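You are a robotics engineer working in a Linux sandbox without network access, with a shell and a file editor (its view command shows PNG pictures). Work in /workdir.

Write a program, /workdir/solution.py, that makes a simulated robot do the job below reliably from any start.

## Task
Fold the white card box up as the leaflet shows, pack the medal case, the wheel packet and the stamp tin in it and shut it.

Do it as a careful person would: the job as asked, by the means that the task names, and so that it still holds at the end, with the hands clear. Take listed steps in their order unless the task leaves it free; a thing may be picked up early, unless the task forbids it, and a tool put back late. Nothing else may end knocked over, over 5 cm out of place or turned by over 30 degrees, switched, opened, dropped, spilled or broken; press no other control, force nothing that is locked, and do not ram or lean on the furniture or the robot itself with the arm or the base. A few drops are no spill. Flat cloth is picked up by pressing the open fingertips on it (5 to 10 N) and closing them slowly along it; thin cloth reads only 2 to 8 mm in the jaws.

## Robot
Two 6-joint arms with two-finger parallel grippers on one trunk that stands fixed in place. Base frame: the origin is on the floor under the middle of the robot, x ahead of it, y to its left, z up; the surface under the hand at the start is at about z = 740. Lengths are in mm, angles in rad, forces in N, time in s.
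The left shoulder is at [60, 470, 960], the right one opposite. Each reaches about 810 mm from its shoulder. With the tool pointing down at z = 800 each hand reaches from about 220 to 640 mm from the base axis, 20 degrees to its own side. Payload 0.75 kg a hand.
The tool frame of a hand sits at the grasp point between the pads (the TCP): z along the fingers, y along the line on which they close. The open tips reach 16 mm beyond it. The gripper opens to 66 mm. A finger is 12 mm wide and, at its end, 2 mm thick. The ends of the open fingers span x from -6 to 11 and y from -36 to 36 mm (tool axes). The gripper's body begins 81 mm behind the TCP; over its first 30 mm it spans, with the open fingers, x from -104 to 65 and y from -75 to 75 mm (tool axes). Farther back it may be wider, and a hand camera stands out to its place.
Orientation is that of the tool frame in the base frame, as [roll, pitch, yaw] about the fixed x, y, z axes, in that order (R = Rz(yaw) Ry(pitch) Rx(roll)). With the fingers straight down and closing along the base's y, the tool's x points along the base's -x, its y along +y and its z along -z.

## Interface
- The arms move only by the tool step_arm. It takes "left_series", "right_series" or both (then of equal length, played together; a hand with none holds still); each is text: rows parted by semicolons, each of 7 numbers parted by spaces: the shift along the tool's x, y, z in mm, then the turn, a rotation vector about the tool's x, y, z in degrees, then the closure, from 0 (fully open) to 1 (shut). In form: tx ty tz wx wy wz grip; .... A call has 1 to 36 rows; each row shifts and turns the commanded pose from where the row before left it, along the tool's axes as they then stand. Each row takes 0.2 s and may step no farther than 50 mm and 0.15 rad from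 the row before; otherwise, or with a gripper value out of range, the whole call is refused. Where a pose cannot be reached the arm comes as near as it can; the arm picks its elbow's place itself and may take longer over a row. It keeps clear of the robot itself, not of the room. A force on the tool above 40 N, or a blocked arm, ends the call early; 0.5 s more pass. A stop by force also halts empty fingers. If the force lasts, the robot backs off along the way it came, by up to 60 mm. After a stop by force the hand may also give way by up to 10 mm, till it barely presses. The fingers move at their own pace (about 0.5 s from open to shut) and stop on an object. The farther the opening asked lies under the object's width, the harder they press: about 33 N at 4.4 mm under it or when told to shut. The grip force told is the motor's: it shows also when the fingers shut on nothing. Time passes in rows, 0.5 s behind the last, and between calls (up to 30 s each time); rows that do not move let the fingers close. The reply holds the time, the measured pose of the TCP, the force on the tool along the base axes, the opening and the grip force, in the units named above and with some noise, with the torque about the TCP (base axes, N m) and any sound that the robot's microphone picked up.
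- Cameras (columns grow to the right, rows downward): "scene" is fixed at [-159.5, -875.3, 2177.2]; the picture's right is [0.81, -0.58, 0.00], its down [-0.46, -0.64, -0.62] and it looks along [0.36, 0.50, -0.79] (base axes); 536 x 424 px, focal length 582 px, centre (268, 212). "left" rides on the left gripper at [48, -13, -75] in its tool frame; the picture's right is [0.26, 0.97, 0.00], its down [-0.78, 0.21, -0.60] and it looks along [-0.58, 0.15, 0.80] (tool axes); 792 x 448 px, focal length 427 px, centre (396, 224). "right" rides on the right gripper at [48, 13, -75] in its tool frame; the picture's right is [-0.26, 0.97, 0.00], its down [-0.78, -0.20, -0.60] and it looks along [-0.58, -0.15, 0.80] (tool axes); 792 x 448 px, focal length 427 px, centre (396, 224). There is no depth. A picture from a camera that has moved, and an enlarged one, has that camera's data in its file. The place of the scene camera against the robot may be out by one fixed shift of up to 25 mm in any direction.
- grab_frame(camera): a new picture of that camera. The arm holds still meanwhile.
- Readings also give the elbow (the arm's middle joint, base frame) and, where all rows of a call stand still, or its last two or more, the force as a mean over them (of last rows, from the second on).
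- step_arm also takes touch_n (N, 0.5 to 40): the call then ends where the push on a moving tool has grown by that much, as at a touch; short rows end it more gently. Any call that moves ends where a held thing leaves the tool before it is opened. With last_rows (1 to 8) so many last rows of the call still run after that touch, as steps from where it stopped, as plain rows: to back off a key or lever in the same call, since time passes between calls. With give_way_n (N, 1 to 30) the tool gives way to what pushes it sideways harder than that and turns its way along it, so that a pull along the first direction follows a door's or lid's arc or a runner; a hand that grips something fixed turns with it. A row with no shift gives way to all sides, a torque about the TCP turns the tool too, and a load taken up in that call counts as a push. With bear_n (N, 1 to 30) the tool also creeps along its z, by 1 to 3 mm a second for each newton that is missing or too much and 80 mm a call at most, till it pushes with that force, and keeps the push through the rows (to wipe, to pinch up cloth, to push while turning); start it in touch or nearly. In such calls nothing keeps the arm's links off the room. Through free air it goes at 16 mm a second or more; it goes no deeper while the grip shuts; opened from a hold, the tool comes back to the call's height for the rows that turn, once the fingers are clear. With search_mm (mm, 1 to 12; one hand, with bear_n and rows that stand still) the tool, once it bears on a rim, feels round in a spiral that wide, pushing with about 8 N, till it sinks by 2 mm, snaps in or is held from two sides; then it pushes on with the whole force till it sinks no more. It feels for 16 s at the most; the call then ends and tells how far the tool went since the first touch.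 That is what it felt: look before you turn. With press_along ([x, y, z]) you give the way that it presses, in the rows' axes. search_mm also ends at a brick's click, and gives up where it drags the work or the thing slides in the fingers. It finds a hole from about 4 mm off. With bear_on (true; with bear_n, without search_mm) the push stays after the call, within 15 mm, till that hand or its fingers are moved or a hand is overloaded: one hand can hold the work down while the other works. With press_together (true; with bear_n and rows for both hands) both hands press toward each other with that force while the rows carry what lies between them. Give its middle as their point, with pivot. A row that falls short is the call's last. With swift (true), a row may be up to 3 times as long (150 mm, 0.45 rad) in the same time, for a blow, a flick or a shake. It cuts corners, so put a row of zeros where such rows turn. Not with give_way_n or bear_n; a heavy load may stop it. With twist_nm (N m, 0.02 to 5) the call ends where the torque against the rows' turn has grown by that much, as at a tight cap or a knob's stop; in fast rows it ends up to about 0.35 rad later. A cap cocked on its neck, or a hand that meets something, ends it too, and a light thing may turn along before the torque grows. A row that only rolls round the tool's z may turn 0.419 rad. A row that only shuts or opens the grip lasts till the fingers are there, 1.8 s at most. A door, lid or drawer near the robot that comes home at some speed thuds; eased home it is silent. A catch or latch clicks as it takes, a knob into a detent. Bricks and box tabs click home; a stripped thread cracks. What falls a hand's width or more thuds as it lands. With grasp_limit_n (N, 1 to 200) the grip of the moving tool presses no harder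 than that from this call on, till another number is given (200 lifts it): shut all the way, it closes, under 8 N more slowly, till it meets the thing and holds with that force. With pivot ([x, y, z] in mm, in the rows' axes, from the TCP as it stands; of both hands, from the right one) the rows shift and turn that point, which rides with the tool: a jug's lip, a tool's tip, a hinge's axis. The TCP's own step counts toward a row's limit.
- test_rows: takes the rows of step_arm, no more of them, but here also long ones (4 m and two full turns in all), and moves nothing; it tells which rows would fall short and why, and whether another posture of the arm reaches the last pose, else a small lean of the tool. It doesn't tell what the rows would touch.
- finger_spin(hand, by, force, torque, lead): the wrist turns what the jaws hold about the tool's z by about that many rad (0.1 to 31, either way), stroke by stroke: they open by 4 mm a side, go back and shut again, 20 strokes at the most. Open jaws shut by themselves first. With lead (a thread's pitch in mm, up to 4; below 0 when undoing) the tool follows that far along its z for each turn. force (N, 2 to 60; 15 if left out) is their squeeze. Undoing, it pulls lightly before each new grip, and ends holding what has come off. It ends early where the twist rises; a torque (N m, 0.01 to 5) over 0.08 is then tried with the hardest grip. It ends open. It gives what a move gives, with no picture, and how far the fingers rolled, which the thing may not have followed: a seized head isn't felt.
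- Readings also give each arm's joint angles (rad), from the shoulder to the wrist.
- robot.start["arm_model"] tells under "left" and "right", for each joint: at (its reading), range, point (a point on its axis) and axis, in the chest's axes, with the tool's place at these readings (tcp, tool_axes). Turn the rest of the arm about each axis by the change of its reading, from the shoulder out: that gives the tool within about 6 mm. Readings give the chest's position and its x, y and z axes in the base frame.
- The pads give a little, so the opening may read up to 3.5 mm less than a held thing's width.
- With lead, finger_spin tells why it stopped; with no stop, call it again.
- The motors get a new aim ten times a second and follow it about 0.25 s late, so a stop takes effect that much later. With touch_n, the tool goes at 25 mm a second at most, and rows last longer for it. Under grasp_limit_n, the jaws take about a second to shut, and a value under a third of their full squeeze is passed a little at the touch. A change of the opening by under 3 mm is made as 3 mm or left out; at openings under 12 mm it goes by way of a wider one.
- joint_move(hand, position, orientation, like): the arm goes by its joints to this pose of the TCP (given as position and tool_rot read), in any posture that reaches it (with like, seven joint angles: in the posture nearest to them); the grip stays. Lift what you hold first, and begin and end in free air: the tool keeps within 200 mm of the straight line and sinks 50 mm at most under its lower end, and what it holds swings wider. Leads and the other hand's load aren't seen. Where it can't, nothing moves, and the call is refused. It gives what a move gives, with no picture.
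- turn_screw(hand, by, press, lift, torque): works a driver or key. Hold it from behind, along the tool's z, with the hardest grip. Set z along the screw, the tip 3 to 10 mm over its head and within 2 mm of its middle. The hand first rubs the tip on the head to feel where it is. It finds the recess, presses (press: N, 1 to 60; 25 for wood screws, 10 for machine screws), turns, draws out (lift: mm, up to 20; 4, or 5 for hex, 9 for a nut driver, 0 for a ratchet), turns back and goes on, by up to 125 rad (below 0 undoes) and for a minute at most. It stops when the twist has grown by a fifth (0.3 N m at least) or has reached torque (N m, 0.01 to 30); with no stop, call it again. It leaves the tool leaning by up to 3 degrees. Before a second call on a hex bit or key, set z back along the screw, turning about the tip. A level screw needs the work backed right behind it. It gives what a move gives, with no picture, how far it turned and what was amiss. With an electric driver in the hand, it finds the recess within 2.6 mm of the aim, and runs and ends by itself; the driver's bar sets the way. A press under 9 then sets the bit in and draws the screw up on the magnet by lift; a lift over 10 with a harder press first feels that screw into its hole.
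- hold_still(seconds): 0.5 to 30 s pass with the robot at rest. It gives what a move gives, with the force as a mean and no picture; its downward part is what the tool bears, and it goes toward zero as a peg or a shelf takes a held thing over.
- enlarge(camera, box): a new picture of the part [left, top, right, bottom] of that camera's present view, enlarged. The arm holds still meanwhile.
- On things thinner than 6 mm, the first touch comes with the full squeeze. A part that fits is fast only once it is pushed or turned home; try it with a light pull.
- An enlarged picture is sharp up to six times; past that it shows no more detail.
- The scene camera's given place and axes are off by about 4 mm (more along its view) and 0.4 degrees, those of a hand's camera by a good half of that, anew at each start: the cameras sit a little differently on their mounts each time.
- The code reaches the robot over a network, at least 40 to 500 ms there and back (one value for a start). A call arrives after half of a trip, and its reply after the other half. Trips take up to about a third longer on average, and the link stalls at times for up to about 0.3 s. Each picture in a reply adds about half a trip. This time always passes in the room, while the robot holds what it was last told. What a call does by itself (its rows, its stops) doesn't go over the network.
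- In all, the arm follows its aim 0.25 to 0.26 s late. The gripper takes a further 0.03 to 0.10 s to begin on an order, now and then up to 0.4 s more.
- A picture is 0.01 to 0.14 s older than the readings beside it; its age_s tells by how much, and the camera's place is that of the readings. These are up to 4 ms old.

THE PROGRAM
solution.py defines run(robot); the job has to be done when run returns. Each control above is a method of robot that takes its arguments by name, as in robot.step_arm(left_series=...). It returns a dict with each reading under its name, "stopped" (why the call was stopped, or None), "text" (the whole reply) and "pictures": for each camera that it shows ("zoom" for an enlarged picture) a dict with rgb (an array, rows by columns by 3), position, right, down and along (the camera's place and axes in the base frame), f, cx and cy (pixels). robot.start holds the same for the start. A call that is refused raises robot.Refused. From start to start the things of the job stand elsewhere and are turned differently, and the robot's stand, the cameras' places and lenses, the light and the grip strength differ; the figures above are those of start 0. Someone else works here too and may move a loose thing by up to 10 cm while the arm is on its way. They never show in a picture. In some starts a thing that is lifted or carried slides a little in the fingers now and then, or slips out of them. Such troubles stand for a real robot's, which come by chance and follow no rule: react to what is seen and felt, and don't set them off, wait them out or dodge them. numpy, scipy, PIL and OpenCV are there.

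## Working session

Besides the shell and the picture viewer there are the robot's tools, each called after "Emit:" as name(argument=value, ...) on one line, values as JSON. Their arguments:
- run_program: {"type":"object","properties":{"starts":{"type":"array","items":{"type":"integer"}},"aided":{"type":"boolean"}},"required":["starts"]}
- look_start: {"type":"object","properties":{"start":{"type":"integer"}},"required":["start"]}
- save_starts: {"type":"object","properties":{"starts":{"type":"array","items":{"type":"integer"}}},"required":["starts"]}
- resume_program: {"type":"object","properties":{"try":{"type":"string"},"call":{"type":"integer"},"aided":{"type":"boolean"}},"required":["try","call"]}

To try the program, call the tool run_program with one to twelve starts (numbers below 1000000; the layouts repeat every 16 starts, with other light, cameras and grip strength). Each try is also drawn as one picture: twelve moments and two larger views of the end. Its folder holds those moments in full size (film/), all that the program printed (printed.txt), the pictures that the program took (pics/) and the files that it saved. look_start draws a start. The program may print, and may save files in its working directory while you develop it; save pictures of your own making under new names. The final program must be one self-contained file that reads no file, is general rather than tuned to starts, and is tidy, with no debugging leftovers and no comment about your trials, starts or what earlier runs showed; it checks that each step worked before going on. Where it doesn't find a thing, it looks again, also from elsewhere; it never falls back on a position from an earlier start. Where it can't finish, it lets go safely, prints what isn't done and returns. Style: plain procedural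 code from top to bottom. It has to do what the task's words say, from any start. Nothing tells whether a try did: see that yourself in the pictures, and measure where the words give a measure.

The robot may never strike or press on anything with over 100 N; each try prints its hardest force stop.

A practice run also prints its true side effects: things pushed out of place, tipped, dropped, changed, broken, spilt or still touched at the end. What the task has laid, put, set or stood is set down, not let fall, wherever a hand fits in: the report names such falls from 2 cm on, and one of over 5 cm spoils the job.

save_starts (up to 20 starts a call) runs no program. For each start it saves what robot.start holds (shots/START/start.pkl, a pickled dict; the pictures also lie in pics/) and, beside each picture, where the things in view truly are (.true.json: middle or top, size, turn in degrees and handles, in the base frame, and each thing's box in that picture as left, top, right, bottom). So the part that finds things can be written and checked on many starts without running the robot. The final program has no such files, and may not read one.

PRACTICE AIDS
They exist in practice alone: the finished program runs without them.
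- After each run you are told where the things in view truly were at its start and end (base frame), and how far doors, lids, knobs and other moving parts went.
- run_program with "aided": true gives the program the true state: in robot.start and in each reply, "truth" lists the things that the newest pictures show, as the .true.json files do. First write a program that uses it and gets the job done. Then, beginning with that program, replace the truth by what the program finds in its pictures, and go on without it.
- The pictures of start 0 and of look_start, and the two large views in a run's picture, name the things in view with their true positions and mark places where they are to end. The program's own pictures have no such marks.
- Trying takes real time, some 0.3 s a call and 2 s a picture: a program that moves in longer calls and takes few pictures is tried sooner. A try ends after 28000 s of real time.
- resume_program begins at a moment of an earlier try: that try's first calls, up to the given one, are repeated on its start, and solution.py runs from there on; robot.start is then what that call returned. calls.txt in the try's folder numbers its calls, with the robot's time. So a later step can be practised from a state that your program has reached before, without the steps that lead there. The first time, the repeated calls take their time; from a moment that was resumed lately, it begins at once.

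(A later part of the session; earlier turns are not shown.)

```bash
cd /workdir/tool; W=700 ./br.sh 081 16 25 27
```

```text
=== 16
 (stamp tin off [ 5. 2. -4.]) (medal case off [-2. 3. -1.])
#1 clear_way t=182 (medal case off [-1. 1. 7.])
#2 lift the lid off the table t=238 [c3] > l=31 x=443 y=-82 yaw=19
#3 shift_box t=316 > b=3 l=28 x=408 y=-54 yaw=-0 TRUE l:33 b:-1
#4 raise the side walls t=346 [c5] > T=15 b=0 l=14 s+=4 y=-48 TRUE l:18 box [-0. 3. -0.] > T=0 l=21 s+=80 s-=4
#5 raise the side walls t=441 [c7] > T=13 l=13 TRUE s+:82 box [-0. 3. -0.] > T=0 b=-3 l=23 s-=83 w-=4 TRUE s+:82
#6 fold the ears in t=531 > b=0 l=19 w-=0 x=412 yaw=12 [c6 from 36] > s+=76 fe+=94 be+=-4 y=-52
#7 fold the ears in t=653 [c6] > s-=80 fe-=96 TRUE l:21 b:-1
#8 fold the ears in t=743 (stamp tin off [-2. -1. -6.]) (stamp tin off [-1. -0. -3.]) > y=-86 [c8 from 19] > be+=94
#9 fold the ears in t=899 [c12 from 12] > be-=95
#10 set the side walls upright t=986 [c8] > s+=66 s-=74
#11 set the side walls upright t=1044 [c4] > s-=82
#12 crease the front wall t=1103 [c7] > T=13 l=13 s-=85 fe+=91 be-=86 x=409 y=-91 TRUE be-:94 box [-1. -5. -0.] > T=0 l=20 f=34 t=67 s-=82 be-=96
#13 lock the front wall t=1229 [c6] !stop t=1269 row 4 (right hand): F 40 N Trying to lock the front wall: row 4 (right hand): F 40 N > f=52 t=74 s+=79 i=22 y=-88 [c6] !t=1348 heard: click, click > f=89 t=87 s+=90 s-=88 fl=3 fe+=96 fe-=84 i=94 x=414 TRUE fe-:90 fe+:90
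#14 fold the wings up t=1366 [c4] > l=26 w+=60 TRUE fe-:90 fe+:90
#15 fold the wings up t=1431 > f=82 s+=94 s-=92 w+=64 fe-=81 be+=98 x=410 y=-15 yaw=0 TRUE fe-:90 f:90 s+:89 box [3. 3. 0.] [c5 from inf] > b=-4 l=35 f=87 w-=62 fl=-0 fe+=90 fe-=86 be+=94 TRUE fe-:90 l:27 s+:89 box [5. 4. 1.]
#16 fold the flap t=1532 [c1] > b=0 l=11 fl=76 y=-19 TRUE fl:62 w-:64 s-:89 s+:89 box [ 4. -0. 0.]
#17 fold the wings in t=1605 [c3] > l=6 s+=91 s-=96 w+=84 fl=61 TRUE s-:89 [c3] > w+=93 be-=92 TRUE s-:89
#18 fold the wings in t=1759 [c2] > w-=97 y=-16 TRUE w-:93 s-:89
#19 raise the back wall t=1832 > s-=88 be-=95 x=380 y=52 yaw=-12 TRUE w-:93 [c11 from inf] > b=45 l=12 w+=118 fl=52 i=82 TRUE fe-:90 w-:93 w+:94 b:36 t+i:179
#20 shift_box t=1948 [c22 from 22]Stopped: the fingers do not hold the flap. Not done: packing the goods, shutting the box.end t=1980 real 2793

=== 25
 (medal case off [-0. 4. 4.])
#1 clear_way t=232 (medal case off [-3. 1. 0.])
#2 lift the lid off the table t=296 [c11] > l=30 x=386 y=57 yaw=-157
#3 shift_box t=372 > x=410 y=50 yaw=-180
#4 raise the side walls t=404 [c7] > T=13 l=13 s-=8 y=41 TRUE l:18 s-:0 box [-0. -8. 0.] > T=0 l=17 s+=96 s-=1 y=48 yaw=179 TRUE s+:82 l:22 b:-4
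#5 raise the side walls t=498 [c6] > T=13 l=13 s+=80 > T=0 l=18 s-=79 yaw=-180
#6 fold the ears in t=598 [c6] > fe+=96
#7 fold the ears in t=690 > y=86 yaw=168 [c7 from 18] > fe-=94 x=414
#8 fold the ears in t=809 [c12 from 12] > b=3 s+=77 be+=92 be-=-3 TRUE l:21 b:-1
#9 fold the ears in t=897 [c9] > l=20 be-=96
#10 set the side walls upright t=982 [c4] > s+=82
#11 set the side walls upright t=1045 > b=0 x=407 y=51 yaw=-180 [c6 from 13] > s-=82
#12 crease the front wall t=1152 > x=384 y=84 [c7 from 14] > T=13 l=13 be+=85 be-=86 y=88 TRUE be-:94 be+:92 box [ 0. 4. -0.] > T=0 l=20 f=32 t=69 be+=92 be-=95 y=84
#13 lock the front wall t=1313 [c7] !stop t=1360 row 3 (left hand): the held thing left the tool !t=1377 heard: click, click > f=87 t=86 s+=92 s-=94 fe+=90 be-=91 i=90 x=392 TRUE s-:89 box [ 3. 1. -0.]
#14 fold the wings up t=1397 > s+=96 s-=90 fe-=90 be+=96 x=408 y=15 TRUE s+:89 [c5 from 13] > l=25 w+=61 i=92 TRUE s+:89
#15 fold the wings up t=1503 > b=-4 l=29 fe-=87 x=389 y=48 TRUE f:90 s+:89 [c6 from 13] > l=33 f=84 t=75 w-=62 fl=-3 fe-=92 be-=98 i=27 TRUE f:90 l:25 s+:89 t+i:179 box [ 1. -4. -1.]
#16 fold the flap t=1602 [c2] > l=18 fl=76 i=33 TRUE fl:62 f:90 l:12 s+:89 t+i:179 box [ 2. -4. -0.]
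#17 fold the wings in t=1678 [c3] > l=9 w+=99 fl=63 TRUE f:90 s+:89 t+i:179 box [ 3. -2. -0.]
#18 fold the wings in t=1765 [c4] > s+=88 w-=86 be-=94 TRUE f:90 w-:92 t+i:179 [c3] > b=-0 w-=94 be-=98 y=44 TRUE f:90 w+:96 t+i:179 box [ 1. -5. -0.]
#19 raise the back wall t=1930 > l=5 x=382 y=14 yaw=-156 TRUE f:90 w+:96 w-:97 t+i:179 box [ 3. -2. -0.] [c32 from inf] > b=40 l=12 t=81 s+=96 w-=98 fl=49 i=62 TRUE f:90 s+:89 t+i:179 box [ 3. -3. -0.] [c9]
#20 pack the wheel packet t=2062 
#21 pack the stamp tin t=2113 
#22 pack the medal case t=2160 (medal case off [ 0. 3. -2.]) > b=48 l=2 f=66 w-=102 be+=-6 be-=121 y=4 TRUE fl:51 f:90 s+:89 l:14 w-:96 b:33 t+i:179 box [ 7. -14. 0.]
#23 shut the lid t=2214 > b=87 l=95 f=78 s+=84 s-=96 fl=90 be+=0 x=388 TRUE f:90 fl:85 be+:89 be-:89 s+:90 s-:89 t+i:179 box [11. -7. -0.]end t=2322 real 3159

=== 27
 (stamp tin off [5. 0. 2.]) (medal case off [ 4. 0. -1.])
#1 clear_way t=154 (wheel packet off [-4. -0. -0.]) (wheel packet off [-4. 2. 1.])
#2 lift the lid off the table t=187 [c2] > l=28 x=352 y=-134 yaw=-17
#3 shift_box t=262 > x=410 y=-51 yaw=0
#4 raise the side walls t=291 [c6] > T=14 l=13 s+=4 y=-46 TRUE l:18 s+:0 box [-1. 3. -0.] > T=0 l=20 s+=78 be+=-3 x=405 TRUE s+:82
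#5 raise the side walls t=382 [c7] > T=13 l=13 be+=0 > T=0 l=20 s-=82 TRUE s+:82
#6 fold the ears in t=470 > x=412 yaw=12 [c6 from 37] > fe+=93
#7 fold the ears in t=574 [c6] > s-=79 fe-=95 be+=-3 y=-50
#8 fold the ears in t=662 > b=4 l=17 x=406 y=-86 TRUE l:22 b:-1 [c8 from 19] > be+=94
#9 fold the ears in t=774 > l=20 y=-52 yaw=-0 [c8 from 24] > be-=96
#10 set the side walls upright t=888 [c5] > s+=82
#11 set the side walls upright t=951 [c4] > s-=82
#12 crease the front wall t=1009 > x=388 y=-85 [c6 from 14] > T=13 b=1 l=13 be-=91 y=-88 TRUE be-:95 box [-0. -3. 0.] > T=0 l=19 f=32 t=70 be-=96
#13 lock the front wall t=1158 [c7] !stop t=1196 row 4 (right hand): the held thing left the tool !t=1212 heard: click, click > l=26 f=88 t=81 s+=86 s-=91 w-=4 i=60 y=-78 TRUE fe-:90 t+i:179 [c7] > f=80 t=77 s-=99 be-=102 i=38 y=-73 TRUE fe-:90 f:89 s-:90 t+i:179 box [-1. 5. -0.]
#14 fold the wings up t=1320 [c6] > b=-2 l=31 f=88 t=81 w+=63 be-=90 i=60 x=390 TRUE fe-:90 s-:90 l:27 t+i:179
#15 fold the wings up t=1383 > l=35 s+=90 w-=2 x=408 y=-50 TRUE fe-:90 l:27 s-:90 t+i:179 box [1. 4. 0.] [c5 from 14] > w-=64 TRUE fe-:90 s-:90 l:26 t+i:179 box [1. 3. 0.]
#16 fold the flap t=1478 [c1] > l=17 fl=80 TRUE fl:61 fe-:90 l:13 s-:90 t+i:179 box [1. 3. 0.] [c1] > b=0 l=9 w+=60 fl=74 TRUE fl:63 fe-:90 s-:90 t+i:179
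#17 fold the wings in t=1619 [c3] > t=87 w+=87 fl=62 fe-=87 i=95 y=-53 TRUE fe+:90 s-:90 [c3] > l=6 w+=91 TRUE fe+:90 s-:90
#18 fold the wings in t=1764 [c2] > w-=98 TRUE w-:93 fe+:90 s-:90
#19 raise the back wall t=1835 (wheel packet off [-5. 1. 1.]) (wheel packet off [-5. 2. 1.]) > x=386 y=54 yaw=-12 TRUE w-:93 fe+:90 s-:90 [c13 from inf] > b=42 l=11 fl=48 y=58 TRUE w-:93 l:15 s-:90
#20 shift_box t=1978 > t=80 w+=94 i=59 x=414 y=-50 yaw=1 TRUE w-:93 l:15 s-:90 b:36 t+i:179 box [1. 4. 0.] [c10 from 24]
#21 pack the wheel packet t=2010 (wheel packet off [-6. 1. 1.])
#22 pack the stamp tin t=2059 
#23 pack the medal case t=2099 (medal case off [ 4. -1. 4.]) > be-=82 i=65 TRUE w-:93 l:15 s-:90 b:36 t+i:179 box [0. 4. 0.]
#24 shut the lid t=2161 > b=89 l=93 s-=92 w+=56 w-=77 fl=70 fe+=100 be-=87 TRUE fl:85 fe+:90 t+i:179end t=2261 real 3085
```

```bash
cd /workdir/tool; W=900 ./br.sh 081 14 22 24 | grep -vE '^#(1|2|3|5|6|7|8|9|14|15|16|17|18) ' ; W=900 ./br.sh 081 18 29 | grep -E '^(=|#(19|2.) )';  W=900 ./br.sh 081 14 22 24 18 29 | grep -E '^(=|#(1|2|3|5|6|7|8|9|14|15|16|17|18) .*(Trying|!))'
```

```text
=== 14
 (stamp tin off [ 1. -2. -3.]) (medal case off [-3. -1. -1.])
#4 raise the side walls t=325 [c5] > T=14 l=13 s+=6 be+=-3 y=-44 TRUE l:18 s+:0 box [-1. 5. -0.] > T=0 b=-4 l=26 s+=78 w+=6 w-=4 fe-=3 be+=1 x=400 y=-48 TRUE w-:0 w+:1
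#10 set the side walls upright t=1312 [c8] > s+=66
#11 set the side walls upright t=1373 [c4] > s-=82
#12 crease the front wall t=1435 > fl=0 x=386 y=-84 [c6 from inf] > T=13 l=13 fe-=89 be+=87 be-=85 y=-88 TRUE be-:89 be+:95 box [ 0. -5. 0.] > T=0 l=18 f=32 t=65 be+=92 be-=88 TRUE fe-:92 f:28
#13 lock the front wall t=1603 [c7] !stop t=1649 row 4 (right hand): F 40 N Trying to lock the front wall: row 4 (right hand): F 40 N > l=15 f=47 t=71 s+=70 fe-=86 be-=92 i=7 y=-80 TRUE fe-:92 f:52 l:20 s+:76 b:-1 t+i:71 box [-3. 0. -0.] [c7] !stop t=1717 row 4 (right hand): F 40 N Trying to lock the front wall: row 4 (right hand): F 40 N > b=-0 l=21 s-=79 i=11 x=390 y=-76 TRUE fe-:92
#19 raise the back wall t=2174 > x=382 y=20 yaw=-12 TRUE fe-:92 w-:93 fe+:94 [c11 from inf] > b=44 l=14 w+=100 fl=46 TRUE fl:51 fe-:92 w-:93 fe+:94 w+:91 b:37
#20 shift_box t=2301 [c22 from 22]Stopped: the fingers do not hold the flap. Not done: packing the goods, shutting the box.end t=2338 real 3012

=== 22
 (stamp tin off [ 3. 0. -2.]) (medal case off [-5. -1. 3.])
#4 raise the side walls t=368 [c5] > T=13 l=15 s+=10 s-=3 y=-42 TRUE s+:0 box [-1. 9. -0.] > T=0 l=23 s+=78 x=406 y=-49 TRUE s-:0
#10 set the side walls upright t=944 [c9] > s+=66 s-=72
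#11 set the side walls upright t=1000 [c4] !t=1026 left hand out of reach, approached as far as the arm can: row 14 (row 14: the arm would meet the other arm; shTrying to set the side walls upright: an arm fell short of its aim. > s-=82 x=408 y=-89
#12 crease the front wall t=1049 [c8] > T=13 l=13 be+=90 be-=93 > T=0 l=19 f=34 t=68 be+=92 x=411
#13 lock the front wall t=1174 [c6] !stop t=1212 row 3 (right hand): F 40 N Trying to lock the front wall: row 3 (right hand): F 40 N > f=50 t=74 s+=78 be-=96 i=25 TRUE t+i:88 [c6] !stop t=1271 row 4 (right hand): F 40 N Trying to lock the front wall: row 4 (right hand): F 40 N > x=415 TRUE t+i:89
#19 raise the back wall t=1702 > x=385 y=55 yaw=-12 [c10 from inf] > b=39 l=13 fl=53
#20 shift_box t=1861 > be-=94 x=382 y=-50 yaw=0 TRUE w-:96 [c17 from 31]
#21 pack the wheel packet t=1908 
#22 pack the stamp tin t=1980 
#23 pack the medal case t=2020 > be-=84 TRUE w-:96
#24 shut the lid t=2064 > b=90 l=89 f=31 t=0 s+=94 fl=-0 i=0 x=394 y=-59 TRUE fl:64 s-:82 w-:96 l:14 f:48 s+:82 b:11 t+i:89 box [ 6. 154. -1.]end t=2163 real 2865

=== 24
 (stamp tin off [ 13. -17. 87.])
#4 raise the side walls t=340 [c6] > T=14 b=-4 l=19 s+=5 y=-44 TRUE s+:-0 box [-1. 3. -0.] > T=0 b=-2 l=23 s+=78 s-=3 w+=4 w-=3 fe-=4 y=-48
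#10 set the side walls upright t=953 [c9] > s+=66 TRUE l:24 b:-1
#11 set the side walls upright t=1005 [c4] > s-=82
#12 crease the front wall t=1054 > b=7 l=14 be+=90 x=383 y=-86 TRUE l:24 b:-1 box [-1. -4. -0.] [c7 from inf] > T=13 b=-0 > T=0 l=18 f=34 t=68
#13 lock the front wall t=1203 [c7] !stop t=1241 row 4 (right hand): F 40 N Trying to lock the front wall: row 4 (right hand): F 40 N > l=27 t=72 s+=74 s-=78 fe+=92 be+=100 be-=105 i=11 y=-68 TRUE f:52 l:22 t+i:73 box [-0. 8. 0.] [c6] !stop t=1300 row 3 (right hand): F 40 N Trying to lock the front wall: row 3 (right hand): F 40 N > t=74 s+=66 s-=64 w+=4 fl=17 fe+=70 be+=110 be-=119 i=26 x=392 y=-36 TRUE fl:0 f:57 fe+:95 l:23 t+i:74 box [ 1. 16. 0.]
#19 raise the back wall t=1737 > l=4 be-=110 x=384 y=64 yaw=-12 TRUE fl:49 fe-:90 f:56 w-:95 fe+:94 w+:92 s-:66 t+i:73 box [5. 9. 1.] [c22 from inf] > b=44 l=14 f=46 s-=60 w+=101 fl=61 i=15 TRUE fl:49 fe-:90 f:56 fe+:94 w-:95 s-:66 w+:92 be-:97 b:34 t+i:73 box [5. 7. 0.]
#20 shift_box t=1851 [c24 from 24]Stopped: the fingers do not hold the flap. Not done: packing the goods, shutting the box.end t=1880 real 2677

=== 18
#19 raise the back wall t=1785 > l=7 x=382 y=56 yaw=-12 TRUE fe+:90 [c13 from inf] > b=45 l=14 w+=120 fl=45 TRUE fl:52 fe+:90 w+:94 b:37
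#20 shift_box t=1957 [c22 from 22]Stopped: the fingers do not hold the flap. Not done: packing the goods, shutting the box.end t=1989 real 2797
=== 29
#19 raise the back wall t=1790 > t=66 s-=74 fe-=96 x=383 y=54 yaw=-12 TRUE w-:94 [c11 from inf] > b=42 l=14 t=70 w+=101 fe-=92 TRUE fl:54 f:53 w+:94 b:34
#20 shift_box t=1904 [cinf from inf]Stopped: the fingers do not hold the flap. Not done: packing the goods, shutting the box.end t=1948 real 2639
=== 14
#7 fold the ears in t=648 [c9] !stop t=682 row 7 (right hand): F 40 N Trying to fold the ears in: row 7 (right hand): F 40 N > s-=100 x=424 y=-6 yaw=24 TRUE fe-:21 s-:82 [c11] > fl=3 TRUE fe-:90 s-:78 [c11] > s-=98 TRUE fe-:91 s-:75 [c11] > fe-=96 TRUE s-:74
=== 22
#2 lift the lid off the table t=210 [c2] !stop t=230 row 4 (left hand): F 40 N Trying to lift the lid off the table: row 4 (left hand): F 40 N > x=420 y=-80 yaw=-4 [c4] > l=33
=== 24
#7 fold the ears in t=624 [c8] !stop t=654 row 9 (right hand): F 40 N Trying to fold the ears in: row 9 (right hand): F 40 N > x=460 y=-2 yaw=22 TRUE fe-:17 l:23 s-:82 [c11] > l=21 s-=76 fe-=90
=== 18
=== 29
```

```bash
cd /workdir/runs; awk '/^#13 /,/^#14 /' 081_start16/log.txt | cut -c1-150 | head -64; echo; awk '/^#13 /,/^#14 /' 081_start22/log.txt | cut -c1-150 | sed -n '8,24p'
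```

```text
#13 lock the front wall t=1229 
 [c6]
    1237 l[0 35 116] e[2 2 -2] 7.6 | dx=-0 dy=0
    1240 l[0 35 20] e[1 2 0] 7.6 |
    1243 l[0 35 9] e[1 -1 0] 7.6 |
    1247 r[3 -127 112] e[-2 1 0] 65.9 |
    1252 r[3 -97 42] e[-1 1 1] 65.9 | f=30
    1253 r[3 -91 47] e[1 -1 0] 65.9 | f=36
    1254 r[3 -88 52] e[1 -1 -1] 65.9 | f=43
    1256 r[4 -83 56] e[1 -1 -1] 65.9 | f=54
    1257 r[3 -77 60] e[0 -3 -1] 65.9 | f=62
    1258 r[3 -71 62] e[0 -2 0] 65.9 | f=74
    1259 r[4 -66 61] e[0 0 3] 65.9 | t=66 f=85 fe+=109 s+=69
    1260 r[3 -62 59] e[0 -1 0] 65.9 | t=63 f=90 fe-=99 fe+=114
    1262 r[3 -63 53] e[-1 0 -1] 65.9 | f=92 fe-=102 fe+=117 s+=70
    1263 r[4 -64 45] e[1 0 2] 53.6 | fe+=118 fe-=104 s+=72
    1265 r[4 -63 41] e[2 -1 5] 50.8 | t=66 i=8 fe+=122 s+=76
    1266 r[4 -62 37] e[3 0 8] 48.2 | i=18 fe+=126 s-=84 s+=81
    1268 r[4 -63 32] e[4 1 10] 45.0 F30 | t=60 i=34 fe+=130 s+=87
   !stop t=1269 stopped in row 4 (right hand): the force on the tool passed its limit at 40 N (the readings are from after the
    1269 r[8 -62 42] e[0 0 0] 52.6 | t=68 i=28 fe+=117 s-=87
Trying to lock the front wall: stopped in row 4 (right hand): the force on the tool passed its limit at 40 N (the readings are from after the stop); t
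    1271 r[8 -62 42] e[1 -2 0] 65.9 | i=21 t=71 f=69 fe+=94 fe-=95 s+=83 s-=83
    1273 r[8 -71 76] e[3 1 8] 65.9 | f=52 l=20 dy=2
    1276 r[7 -80 124] e[1 1 8] 65.9 |
    1277 l[2 35 10] e[0 -1 0] 29.5 | be-=97 s-=79 s+=80 dx=2
    1279 l[1 54 37] e[2 -5 12] 29.5 | be-=95
    1282 l[1 73 80] e[2 -4 13] 29.5 |
    1285 l[-47 309 285] e[-3 0 9] 65.5 |
    1289 r[-44 -167 259] e[0 0 8] 65.9 |
  > f=52 t=74 s+=79 i=22 y=-88
 [c6]
    1302 l[0 35 116] e[0 2 -1] 9.0 | dx=0
    1305 l[0 35 20] e[-2 1 -1] 9.0 |
    1308 l[0 35 9] e[1 -1 0] 9.0 |
    1312 r[3 -121 122] e[0 -1 2] 65.9 |
    1317 r[4 -91 52] e[0 -1 1] 65.9 |
    1318 r[4 -83 56] e[0 2 0] 65.9 | f=57
    1320 r[3 -77 60] e[0 0 0] 65.9 | f=66
    1321 r[3 -71 62] e[0 -1 0] 65.9 | t=69 f=74
    1322 r[3 -66 61] e[0 -1 2] 65.9 | t=64 f=82 fe+=97 fe-=101
    1323 r[4 -62 59] e[1 -2 1] 65.9 | t=61 f=86 fe+=102 fe-=105
    1324 r[4 -63 53] e[1 -1 -1] 65.9 | t=60 i=19 f=88 fe+=104 fe-=108
    1326 r[4 -64 45] e[1 0 1] 54.0 | t=58 fe-=106
    1327 r[3 -63 41] e[1 1 3] 51.5 | i=22 f=92 fe-=109 s+=82 s-=82
    1329 r[4 -62 37] e[1 1 5] 47.5 | t=62 i=29 s+=85 s-=85
    1330 r[4 -63 32] e[2 1 9] 43.9 | t=58 i=40
    1332 r[4 -65 27] e[0 -1 -5] 35.3 | i=44 t=90 fe+=93 fe-=93 s+=89 s-=89
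    1334 r[4 -67 24] e[-1 0 -5] 31.7 | i=46 f=90 t=97 fe+=90 fe-=90
    1335 r[4 -67 24] e[0 -5 -6] 20.2 | i=61
    1339 r[4 -75 20] e[-2 6 1] 28.1 | i=52
    1341 r[4 -79 17] e[-3 6 -1] 31.0 | i=60
    1342 r[4 -79 17] e[-2 -1 1] 12.6 | i=110 t=70
    1345 r[4 -77 17] e[-2 0 0] 8.3 |
   !t=1348 heard: click, click
    1348 r[4 -81 17] e[-2 2 -1] 11.2 | i=99 t=82
    1350 r[4 -75 20] e[-2 1 0] 28.1 | i=97
    1353 r[4 -75 100] e[-3 2 -1] 33.8 |
    1357 l[0 35 119] e[1 1 1] 9.0 | dx=2
    1361 l[-47 309 286] e[0 -3 3] 65.9 |
    1365 r[-44 -166 260] e[-1 1 -1] 65.9 |
  > f=89 t=87 s+=90 s-=88 fl=3 fe+=96 fe-=84 i=94 x=414 TRUE fe-:90 fe+:90
#14 fold the wings up t=1366 

    1197 r[3 -91 47] e[3 -3 0] 66.0 | f=35
    1198 r[3 -88 52] e[2 -2 1] 66.0 | f=44
    1200 r[3 -83 56] e[2 -2 1] 66.0 | f=53
    1201 r[4 -77 60] e[2 -3 0] 66.0 | f=61
    1202 r[3 -71 62] e[2 1 2] 66.0 | t=67 f=77 fe+=99
    1203 r[3 -66 61] e[1 1 4] 66.0 | t=65 f=85 fe+=109 s+=68
    1204 r[3 -62 59] e[-1 0 -2] 66.0 | f=88 fe-=98 fe+=113
    1205 r[3 -63 53] e[-2 1 -3] 66.0 | t=62 f=91 fe-=102 fe+=116 s+=70
    1207 r[3 -64 45] e[-1 1 1] 54.0 | t=63 fe-=104 fe+=118 s+=72
    1208 r[3 -63 41] e[0 1 4] 50.8 | t=67 i=8 fe+=123 s+=76
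    1210 r[4 -62 37] e[0 1 7] 47.6 | i=14 fe-=106 fe+=127 s-=84 s+=81
    1211 r[4 -63 32] e[1 2 11] 44.4 F34 | t=63 i=30 fe+=131 s+=86
   !stop t=1212 stopped in row 3 (right hand): the force on the tool passed its limit at 40 N (the readings are from after the
    1212 r[5 -61 42] e[0 0 0] 43.2 | t=66 fe+=123 s-=87 s+=89 dx=2
Trying to lock the front wall: stopped in row 3 (right hand): the force on the tool passed its limit at 40 N (the readings are from after the stop); t
    1214 r[5 -61 42] e[1 -1 0] 65.2 | i=18 t=70 f=71 fe+=94 fe-=96 s-=82 s+=82
    1216 r[5 -71 75] e[3 1 9] 64.8 | f=52 l=21
```

```bash
cd /workdir/runs; awk '/^#10 /,/^#12 /' 081_start16/log.txt | cut -c1-150 | head -34; echo; awk '/^#10 /,/^#11 /' 081_start27/log.txt | cut -c1-150; awk '/^#7 /,/^#8 /' 081_start24/log.txt | cut -c1-150 | head -10; awk '/^#7 /,/^#8 /' 081_start14/log.txt | cut -c1-150 | head -10; awk '/^#7 /,/^#8 /' 081_start16/log.txt | cut -c1-150 | head -10
```

```text
#10 set the side walls upright t=986 
 [c8]
    997 l[-28 44 111] e[-1 0 -3] 56.2 |
    1000 l[-28 44 15] e[-2 -1 -1] 56.2 |
    1002 l[-28 44 4] e[-1 0 0] 55.8 | s-=74 l=21
    1006 r[123 -40 107] e[-3 -2 0] 0.0 |
    1008 r[123 -40 47] e[-2 -1 0] 0.0 |
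    1013 r[91 -40 42] e[3 -2 0] 0.0 F23 | s+=92
    1030 r[123 -40 107] e[0 0 -1] 0.0 | s+=66
    1034 l[-28 44 114] e[-1 0 -1] 56.2 |
    1039 l[-47 309 286] e[3 0 1] 65.9 |
    1043 r[-44 -166 260] e[1 2 2] 65.9 |
  > s+=66 s-=74
#11 set the side walls upright t=1044 
 [c4]
    1056 r[29 2 110] e[-1 1 -1] 56.2 | dy=1
    1059 r[29 2 14] e[0 1 -1] 56.2 |
    1062 r[29 2 3] e[0 0 1] 55.8 F23 |
    1065 l[-123 40 106] e[2 3 -1] 0.0 |
    1067 l[-123 40 46] e[3 1 1] 0.0 |
    1072 l[-89 40 41] e[0 1 2] 0.0 | s-=92
    1088 l[-123 40 106] e[1 1 -2] 0.0 | s-=83
    1093 r[29 2 113] e[0 0 0] 56.2 |
    1096 l[-47 309 287] e[1 -3 2] 65.9 |
    1102 r[-44 -166 260] e[0 0 2] 65.9 |
  > s-=82
#12 crease the front wall t=1103 

#10 set the side walls upright t=888 
 [c5]
    896 l[-26 38 114] e[-2 1 -2] 56.2 |
    899 l[-26 38 18] e[-3 1 -3] 56.2 |
    902 l[-26 38 7] e[-1 0 -2] 56.2 |
    911 r[124 -40 107] e[-2 1 -3] 0.0 |
    913 r[124 -40 47] e[-1 0 -2] 0.0 |
    918 r[90 -40 41] e[1 0 2] 0.0 | s+=92
    934 r[124 -40 107] e[1 -1 0] 0.0 | s+=82 dx=-1
    938 l[-26 38 117] e[2 0 1] 56.2 | dy=-1
    941 l[-47 308 288] e[2 -2 2] 65.9 |
    950 r[-44 -165 260] e[2 -1 2] 65.9 |
  > s+=82
#11 set the side walls upright t=951 
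#7 fold the ears in t=624 
 [c8]
    631 l[20 13 116] e[1 -1 2] 56.1 | dy=2
    634 l[20 13 20] e[1 -2 2] 56.1 |
    636 l[20 13 9] e[0 0 -1] 56.1 |
    642 r[-140 -116 99] e[2 1 1] 0.0 |
    644 r[-140 -116 39] e[2 1 1] 0.0 |
   !stop t=654 stopped in row 9 (right hand): the force on the tool passed its limit at 40 N (the readings are from after the
    654 r[-25 -121 9] e[0 0 0] 0.0 | fe-=16 s-=84 t=0 i=1 dx=50 dy=33 dyaw=9
Trying to fold the ears in: stopped in row 9 (right hand): the force on the tool passed its limit at 40 N (the readings are from after the stop); the 
#7 fold the ears in t=648 
 [c9]
    658 l[-23 39 116] e[-1 1 -1] 56.0 |
    661 l[-23 39 20] e[0 0 1] 56.0 |
    664 l[-23 39 9] e[2 -1 0] 56.1 | dy=-1
    670 r[-140 -116 99] e[-1 5 3] 0.0 |
    672 r[-140 -116 39] e[0 5 1] 0.0 |
   !stop t=682 stopped in row 7 (right hand): the force on the tool passed its limit at 40 N (the readings are from after the
    682 r[-26 -120 12] e[0 0 0] 0.0 | fe-=21 s-=87 t=0 l=21 dx=39 dy=28 dyaw=10
Trying to fold the ears in: stopped in row 7 (right hand): the force on the tool passed its limit at 40 N (the readings are from after the stop); the 
#7 fold the ears in t=653 
 [c6]
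    661 l[-16 38 114] e[0 1 -2] 55.8 | dy=0
    664 l[-16 38 18] e[-1 1 -2] 55.8 |
    666 l[-16 38 7] e[1 0 0] 55.8 |
    676 r[-150 -114 86] e[1 2 1] 0.0 |
    678 r[-150 -114 26] e[2 1 2] 0.0 |
    692 r[-65 -34 15] e[-1 -1 -1] 0.0 | fe-=158 s-=79
    725 r[-46 -106 98] e[-1 -1 -1] 0.0 | fe-=95
    729 l[-16 38 117] e[2 2 0] 55.8 |
```

```bash
cd /workdir/tool; cat > /tmp/p.py <<'EOF'
from diag import *
import lib,sys
class Got(Exception): pass
def arr(plan): raise Got(plan())
lib.arrange=arr
def show(run,n,act):
    state.update(pickle.load(open('/workdir/runs/%s/state_%d.pkl'%(run,n),'rb')))
    try: act()
    except Got as g:
        c,hand,(target,T,places),hold=g.args[0]
        print(run,n,'%.1f'%c,hand,target,'z',T[:,2],'y',T[:,1],'x',T[:,0],np.round(places).astype(int).tolist(),'hold',hold[0],hold[1][:,2],hold[1][:,1],hold[2])
if __name__=='__main__':
    for s in (16,22,27,25): show('081_start%d'%s,10,lambda:straighten_side('+',0))
    for s in (24,14,16,22,18,25): show('081_start%d'%s,7,lambda:fold_ear('front ear-',0)); print({k:round(v) for k,v in state['folds'].items() if k in('side-','front ear-','front')},state['box'])
EOF
cp /tmp/p.py pl.py; ./py pl.py
```

```text
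081_start16 10 8.2 right (126, -40) z [ 0.26  0.   -0.97] y [-0. -1. -0.] x [ 0.97 -0.    0.26] [[123, -40, 27], [99, -40, 40], [91, -40, 42]] hold (-30, 45) [ 0.37 -0.21 -0.91] [-0.5  -0.87  0.  ] 56.0
081_start22 10 8.9 right (126, -40) z [ 0.22  0.13 -0.97] y [-0.03  0.99  0.13] x [-0.97  0.   -0.23] [[129, -40, 24], [105, -40, 40], [96, -40, 42]] hold (-30, 45) [ 0.37 -0.21 -0.91] [-0.5  -0.87  0.  ] 56.0
081_start27 10 5.4 right (126, -40) z [ 0.    0.48 -0.87] y [ 0.75 -0.58 -0.32] x [0.66 0.66 0.36] [[124, -40, 27], [100, -40, 40], [90, -40, 41]] hold (-30, 45) [ 0.21 -0.37 -0.91] [0.87 0.5  0.  ] 56.0
081_start25 10 4.1 right (126, 40) z [-0.13 -0.22 -0.97] y [ 0.72 -0.69  0.06] x [ 0.68  0.68 -0.25] [[119, 40, 29], [97, 40, 40], [89, 40, 41]] hold (-30, 0) [ 0.    0.42 -0.91] [ 1. -0. -0.] 56.0
081_start24 7 8.3 right (-97, -128.0) z [-0.42  0.24 -0.87] y [ 0.66  0.74 -0.11] x [-0.62  0.62  0.47] [[-140, -116, 19], [-40, -105, 6], [-56, -37, 8]] hold (20, 20) [-0.   -0.64 -0.77] [ 1. -0.  0.] 56.0
{'front': 0, 'side-': 97, 'front ear-': 0} [415.   -51.5    0.21]
081_start14 7 9.0 right (-97, -128.0) z [-0.42  0.24 -0.87] y [ 0.66  0.74 -0.11] x [-0.62  0.62  0.47] [[-140, -116, 19], [-40, -105, 6], [-56, -37, 8]] hold (-20, 45) [-0.32 -0.56 -0.77] [ 0.87 -0.5   0.  ] 56.0
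{'front': 0, 'side-': 97, 'front ear-': 0} [390.   -49.5    0.21]
081_start16 7 6.4 right (-97, -128.0) z [-0.34  0.59 -0.73] y [ 0.64 -0.42 -0.64] x [0.69 0.69 0.23] [[-150, -114, 6], [-42, -98, 18], [-65, -34, 15]] hold (-20, 45) [ 0.21 -0.37 -0.91] [0.87 0.5  0.  ] 56.0
{'front': 0, 'side-': 82, 'front ear-': 0} [413.   -52.     0.21]
081_start22 7 6.3 right (-97, -128.0) z [-0.34  0.59 -0.73] y [ 0.64 -0.42 -0.64] x [0.69 0.69 0.23] [[-150, -114, 6], [-42, -98, 19], [-65, -34, 15]] hold (20, 20) [ 0.21 -0.37 -0.91] [0.87 0.5  0.  ] 56.0
{'front': 0, 'side-': 82, 'front ear-': 0} [412.   -49.     0.21]
081_start18 7 8.1 right (-97, -128.0) z [-0.34  0.59 -0.73] y [0.25 0.81 0.54] x [-0.91  0.    0.42] [[-124, -120, 18], [-38, -92, 6], [-56, -37, 7]] hold (-20, 45) [-0.   -0.42 -0.91] [ 1. -0.  0.] 56.0
{'front': 0, 'side-': 98, 'front ear-': 0} [413.5  -84.5    0.22]
081_start25 7 18.2 left (-97, -128.0) z [-0.48  0.   -0.87] y [-0. -1.  0.] x [ 0.87 -0.   -0.48] [[-147, -114, 6], [-44, -106, 20], [-65, -34, 16]] hold (40, 45) [-0.   -0.64 -0.77] [ 1. -0.  0.] 56.0
{'front': 0, 'side-': 80, 'front ear-': -1} [411.    48.    -3.14]
```

```bash
cd /workdir/tool; cat ov.py; ls ../runs/081_start16/look_* | tail -7 | xargs -n1 basename | tr '\n' ' '; ./py ov.py 081_16/1948 081_16/1605
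```

```text
"""ov.py 076_8/0574 ...: overlays (fit red, truth green); MODE=card|edges"""
from ev import *
rows=[]
for a in sys.argv[1:]:
    r,t=a.split('/'); f='/workdir/runs/%s/look_%s.pkl'%(r.replace('_','_start'),t); d,vs=load(f); fit_box(vs); row=[]
    T={**state['folds'],**d['folds']}; B=d['box'] if d['box'] is not None else state['box']; clues=[read_clues(v) for v in vs]
    def sh(b,f): f=summed(f); return vec(b[0],b[1],np.degrees(b[2]),*map(f.get,FOLDS))
    ref=climb(lambda s:shape_match(s,clues),sh(B,T),np.eye(17)[:3]*[[1],[1],[.4]],(1,.5))
    print(a,'fit %.0f true %.0f'%(shape_match(sh(state['box'],state['folds']),clues),shape_match(ref,clues)),(ref-sh(B,T))[:3])
    for v,c in zip(vs,clues):
        m=os.environ.get('MODE'); im=v['raw'].copy()
        if m=='card': im=cv2.resize(np.dstack([c[2]*100+128]*3),im.shape[1::-1]).astype('u1')
        if m=='edges': im=np.dstack([c[1][...,0]*240+128]*3).astype('u1')
        S=float(os.environ.get('S',1)); im=cv2.resize(im,None,fx=S,fy=S); P=[]
        for b,fo,col in ((unfold(ref)[0],T,(0,255,0)),(state['box'],state['folds'],(255,0,0))):
            R,o=box_frame(b)
            for n,(Q,t) in panel_frames(fo).items():
                uv=(project(c[0],(PANELS[n][3]@Q[:,:2].T+t)@R.T+o)+.5)*S-.5; P.append(uv)
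                if not m: cv2.polylines(im,[np.round(uv*16).astype('i4')],True,col,1,cv2.LINE_AA,4)
        x=int(np.clip(np.median(np.vstack(P)[:,0])-190*S,0,im.shape[1]-380*S)); row.append(im[:,x:x+int(380*S)])
    rows.append(np.hstack((row*2)[:2]))
out(np.hstack(rows) if len(rows)<3 else np.vstack([np.hstack(rows[:2]),np.hstack(rows[2:])]))
look_1532.pkl look_1605.pkl look_1680.pkl look_1759.pkl look_1832.pkl look_1864.pkl look_1948.pkl 081_16/1948 fit 417 true 990 [-27.  -12.    8.4]
081_16/1605 fit 219 true 302 [-3.5 -2.5 -0.6]
```

```bash
cd /workdir/tool; python3 - <<'EOF'
s=open('ov.py').read()
s=s.replace("*map(f.get,FOLDS))","*map(f.get,FOLDS),0,0)").replace("np.eye(17)[:3]*[[1],[1],[.4]]","np.eye(19)[[0,1,2,-2,-1]]*[[1],[1],[.4],[1],[1]]")
s=s.replace("shape_match(sh(state['box'],state['folds']),clues)","shape_match(climb(lambda s:shape_match(s,clues),sh(state['box'],state['folds']),np.eye(19)[-2:],(1,.5)),clues)").replace("(ref-sh(B,T))[:3]","(ref-sh(B,T))[[0,1,2,-2,-1]]")
s=s.replace("c[2]*100","c[2][1]*100").replace("np.dstack([c[1][...,0]*240+128]*3)","np.dstack([c[1][k][...,0]*300+80 for k in(1,0,0)])")
open('ov.py','w').write(s)
EOF
./py ov.py 081_16/1948 081_16/1605
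```

```text
081_16/1948 fit 4722 true 4396 [0. 0. 0. 0. 0.]
081_16/1605 fit 4905 true 5079 [ 0.   0.  -0.2  0.5  0. ]
```

View /workdir/pics/s.png

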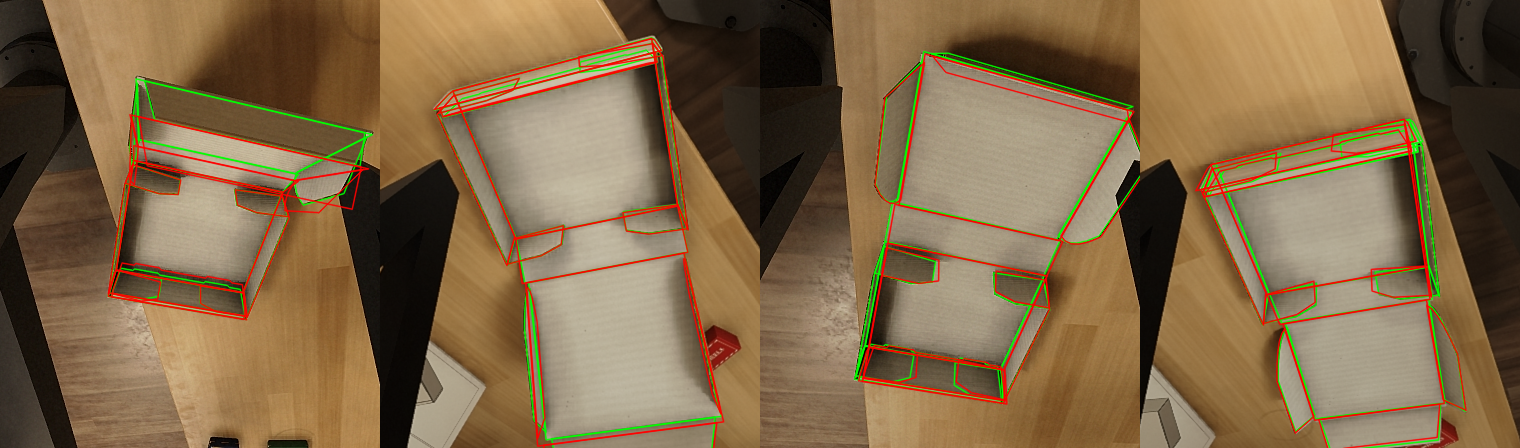

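```bash
cd /workdir/tool && cat > /tmp/e4.py <<'EOF'
from ed import *
fn('''
def look(hands=None):
    """Measure anew where the box is and how it is folded, each camera taking in as much as fits from its own end."""
    R, origin = box_frame(state['box'])
    corners = np.vstack([PANELS[name][3] @ Q[:, :2].T + t for name, (Q, t) in panel_frames(state['folds']).items()])
    hands = hands or (state['lid hand'], state['front hand'])
    for hand in hands:
        way, askew = (1, 0.35) if hand == state['front hand'] else (-1, 0.1)
        near = corners[way * corners[:, 1] < np.min(way * corners[:, 1]) + 410]
        spread = near @ vec(0, 0.84 * way, 0.54)
        aim_camera(hand, origin + R @ ((near[spread.argmin()] + near[spread.argmax()]) * [0, 0.5, 0.5]),
                   max(380, 0.95 * np.ptp(spread) + 90), state['box'][2] + way * np.pi / 2 - askew * SIDE[hand])
    if state['adrift'] and not state['holder']:
        anchor()
    wait(0.5)
    state['views'] = [take_view(hand) for hand in hands]
    fit_box(state['views'])
''')
sub("""FOLDS = {'tilt': (0, 30), 'back': (-6, 96), 'lid': (0, 110), 'front': (0, 110), 'top': (0, 182), 'side+': (0, 125),
         'side-': (0, 125), 'wing+': (0, 125), 'wing-': (0, 125), 'flap': (-10, 125),
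         **{name: (-6, 130) for name in NAMES if 'ear' in name}}
""","""FOLDS = {'tilt': (0, 30), 'back': (-6, 92), 'lid': (0, 100), 'front': (0, 92), 'top': (0, 182), 'side+': (0, 90),
         'side-': (0, 90), 'wing+': (0, 100), 'wing-': (0, 100), 'flap': (-10, 100),
         **{name: (-6, 102) for name in NAMES if 'ear' in name}}
LOCKED = {'front': 90, 'top': 180, 'side+': 89.5, 'side-': 89.5, 'front ear+': 90, 'front ear-': 90}
""")
fn('''
def steps_and_ridges(view):
    """Where a picture has steps in shade, and where it has the thin brown lines that cut card shows."""
    shade = np.log(view['rgb'][..., ::2] + 15)
    du, dv = (cv2.Sobel(shade, -1, 1 - k, k) / 8 for k in (0, 1))
    slope = np.hypot(du, dv).max(2)
    step = np.maximum(0, slope - cv2.GaussianBlur(slope, (0, 0), 3))
    thin = cv2.morphologyEx(shade[..., 1], cv2.MORPH_BLACKHAT, cv2.getStructuringElement(cv2.MORPH_ELLIPSE, (9, 9)))
    uu, uv, vv = (-cv2.Sobel(cv2.GaussianBlur(thin, (0, 0), 1.3), -1, 2 - k, k) / 4 for k in (0, 1, 2))
    ridge = np.clip(uu + vv, 0, np.hypot(uu - vv, 2 * uv))
    return (directed(step, 0.02, np.arctan2((2 * du * dv).sum(2), (du * du - dv * dv).sum(2))),
            directed(ridge, 0.02, np.arctan2(2 * uv, uu - vv)))
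''')
fn('''
def read_clues(view):
    """A view's camera, its lines, and at half size what speaks for card that is lit directly, or only by the table."""
    rgb, sight = view['rgb'], free_sight(view)
    ratio, seen = (rgb[..., 2] + 5) / (rgb[..., 0] + 5), view['clear'] * sight > 0
    wooden = seen & (coloured(view, 32, 12, 0.35) > 0)
    wood, shine = np.median(np.append(ratio[wooden], 0.45)), np.median(np.append(rgb[wooden, 0], 150))
    white = (ratio - wood) / max(np.percentile(np.append(ratio[seen], 0.9), 94) - wood, 0.25)
    lit, dim = (np.interp(white, (*marks, 0.5, 0.75), (-1, 0, 0, 1)) for marks in ((0.15, 0.4), (0.05, 0.2)))
    dim = np.maximum(dim, np.interp(rgb[..., 0] / shine, (0.7, 0.9), (0, -1)))
    return (view_camera(view), [(each * sight[..., None]).astype('f4') for each in steps_and_ridges(view)],
            [(each * sight * (rgb.max(2) > 45))[::2, ::2].astype('f4') for each in (lit, dim)])
''')
fn('''
def shape_limits(count):
    """The expected shape, and the least and the most that it may turn out to be from so many views."""
    folds = {**state['folds'], 'top': state['folds']['top'] + state['folds']['inner']}
    known = {**(LOCKED if state['locked'] else {}), **({} if folds['tilt'] else {'tilt': 0})}
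    place, (moved, shifted) = vec(*state['box'][:2], np.degrees(state['box'][2])), ((0.5, 9), (np.inf, 3))[count - 1]
    low, high = np.array([(value - moved, value + moved) for value in place]
                         + [(known.get(name, a), known.get(name, b)) for name, (a, b) in FOLDS.items()]
                         + [(-shifted, shifted)] * 2).T
    return np.clip([*place, *(folds[name] * (folds[name] > 9 or name == 'lid') for name in FOLDS), 0, 0], low, high), low, high
''',after='shape_match')
sub("""    folds = {**state['folds'], 'top': state['folds']['top'] + state['folds']['inner']}
    low, high = np.array([(-np.inf, np.inf)] * 3 + list(FOLDS.values()) + [(len(views) - 1) * vec(-3, 3)] * 2).T
    high[3] *= folds['tilt'] > 0
    angles = [folds[name] * (folds[name] > 9 or name == 'lid') for name in FOLDS]
    shape = expected = np.clip([*state['box'][:2], np.degrees(state['box'][2]), *angles, 0, 0], low, high)
    sharp = [read_clues(view) for view in views]
""","""    expected, low, high = shape_limits(len(views))
    shape, sharp = expected, [read_clues(view) for view in views]
""")
sub("""    def scan(each, name, step):
        return [each + (angle - each @ way[name]) * way[name]
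                for angle in (expected @ way[name], *np.arange(FOLDS[name][0], high[way[name] > 0][0], step))]
""","""    def scan(each, name, step):
        k = way[name].argmax()
        return [each + (angle - each[k]) * way[name] for angle in (expected[k], *np.arange(low[k], high[k], step))]
""")
sub("""*list(way.values())[6:]])
""","""*list(way.values())[6:]])
    ways = ways[~ways[:, low == high].any(1)]
""")
sub("""                 clicked=False,
""","""                 clicked=False, locked=False,
""")
sub("""    if not state['clicked']:
        state['folds'].update(front=54.0, top=75.0, inner=35.0)
""","""    if not state['clicked']:
        state['folds'].update(front=54.0, top=75.0, inner=35.0)
""")
sub("""        move(hand, astride(-75, 20, 0, 28), step=3, loose=True)
        if state['clicked']:
            break
""","""        state['locked'] = state['clicked']
        move(hand, astride(-75, 20, 0, 28), step=3, loose=True)
        if state['locked']:
            break
""")
sub("    if not state['clicked']:\n","    if not state['locked']:\n")
sub("lambda: folds('front') > 82 and folds('top') + folds('inner') > 168, 2, False)","lambda: state['locked'], 5)")
s=open('ev.py').read().replace("locked=d.get('locked',False)","locked=d.get('locked',d['folds'].get('front',0)>85 or d['folds'].get('inner',0)>80)").replace("or ['0[78]*/look_*']","or ['08*/look_*']"); open('ev.py','w').write(s)
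s=open('dbg.py').read().replace("'aim','opening','way')","'aim','opening','way','locked')").replace("state.setdefault('clicked',False);","state.setdefault('locked',state['n']>13);"); open('dbg.py','w').write(s)
EOF
./py /tmp/e4.py; ./mk.py lib; time N=45 ./py ev.py 2 '081_start1[468]/look*' '081_start2[457]/look*'
```

```text
081_14/0344 s+ 0>8(0)
081_14/0709 s- 97>88(82)
081_14/1742 fe- 86>86(92)
081_14/1844 fe- 86>86(92) fe+ 92>83(94) l 31>33(26) box[0 4 0]
081_14/2008 fe- 86>86(92) fe+ 84>88(94)
081_14/2174 fe- 86>86(92) w- 88>98(93)
081_14/2300 fe- 86>86(92) w- 99>98(93) w+ 90>99(91) b 45>44(37)
081_16/0346 l 31>27(33) b 2>4(-1)
081_16/1462 box[4 3 0]
081_16/1864 box[ 6 -2  2]
081_24/0518 l 22>16(21) b 0>2(-4)
081_24/0623 fe+ 90>88(95) s- 98>90(81) box[ 5 -1  1]
081_24/1082 l 21>12(24) b 2>8(-1) box[-1 -4  0]
081_24/1321 fe- 93>84(90) f 35>42(57) fe+ 92>82(95) w+ 1>6(0) t 83>102(74) box[1 7 1]
081_24/1451 fe+ 70>88(95)
081_24/1591 fl 66>58(49) fe- 74>74(90) f 42>42(57) fe+ 70>70(95) t 101>100(74) box[ 1 11  1]
081_24/1737 fl 67>67(49) fe- 74>74(90) f 42>42(57) fe+ 71>71(95) t 101>101(74) box[ 2 10  0]
081_24/1851 fl 53>63(49) fe- 74>74(90) f 42>43(56) fe+ 72>72(94) w+ 88>100(92) be- 110>102(97) b 45>44(34) t 101>98(73) box[2 7 0]
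081_25/1200 be- 96>84(94) be+ 93>86(92)
081_25/1601 l 30>32(25)
081_25/1765 fl 76>80(62)
081_25/2304 fl 90>72(85) be+ -6>0(89) be- 121>102(89) box[ 4 -7  0]
081_27/0469 l 22>14(20) b 0>3(-4)
081_27/1410 box[4 4 1]
081_27/1549 fl 62>74(61)
081_27/1834 w- 88>99(93)
081_27/1977 w- 98>98(93)
081_27/2161 l 9>7(15) b 42>42(36) box[0 4 0]
28 of 88 time 4.3
T -1.2±2.3; b 2.3±3.1; l -1.5±4.1; f 0.5±5.8; t 0.9±8.8; s+ -0.7±2.2; s- -0.1±2.2; w+ -0.6±5.1; w- 2.9±3.6; fl -0.7±14.3; fe+ 0.2±6.7; fe- 0.4±5.6; be+ -6.5±67.8; be- -0.2±10.3
real	3m21.879s
user	6m26.355s
sys	0m0.568s
```

```bash
cd /workdir/tool; ./py ov.py 081_14/2300 081_24/0623 081_27/1549 081_24/1082
```

```text
081_14/2300 fit 5077 true 4970 [-0.5  0.5  0.   0.  -0.5]
081_24/0623 fit 6610 true 7048 [ 0.  -2.   0.   0.   0.5]
081_27/1549 fit 4834 true 4708 [0.  0.  0.2 0.  0. ]
081_24/1082 fit 7112 true 7196 [-0.5 -2.   0.  -0.5  0. ]
```

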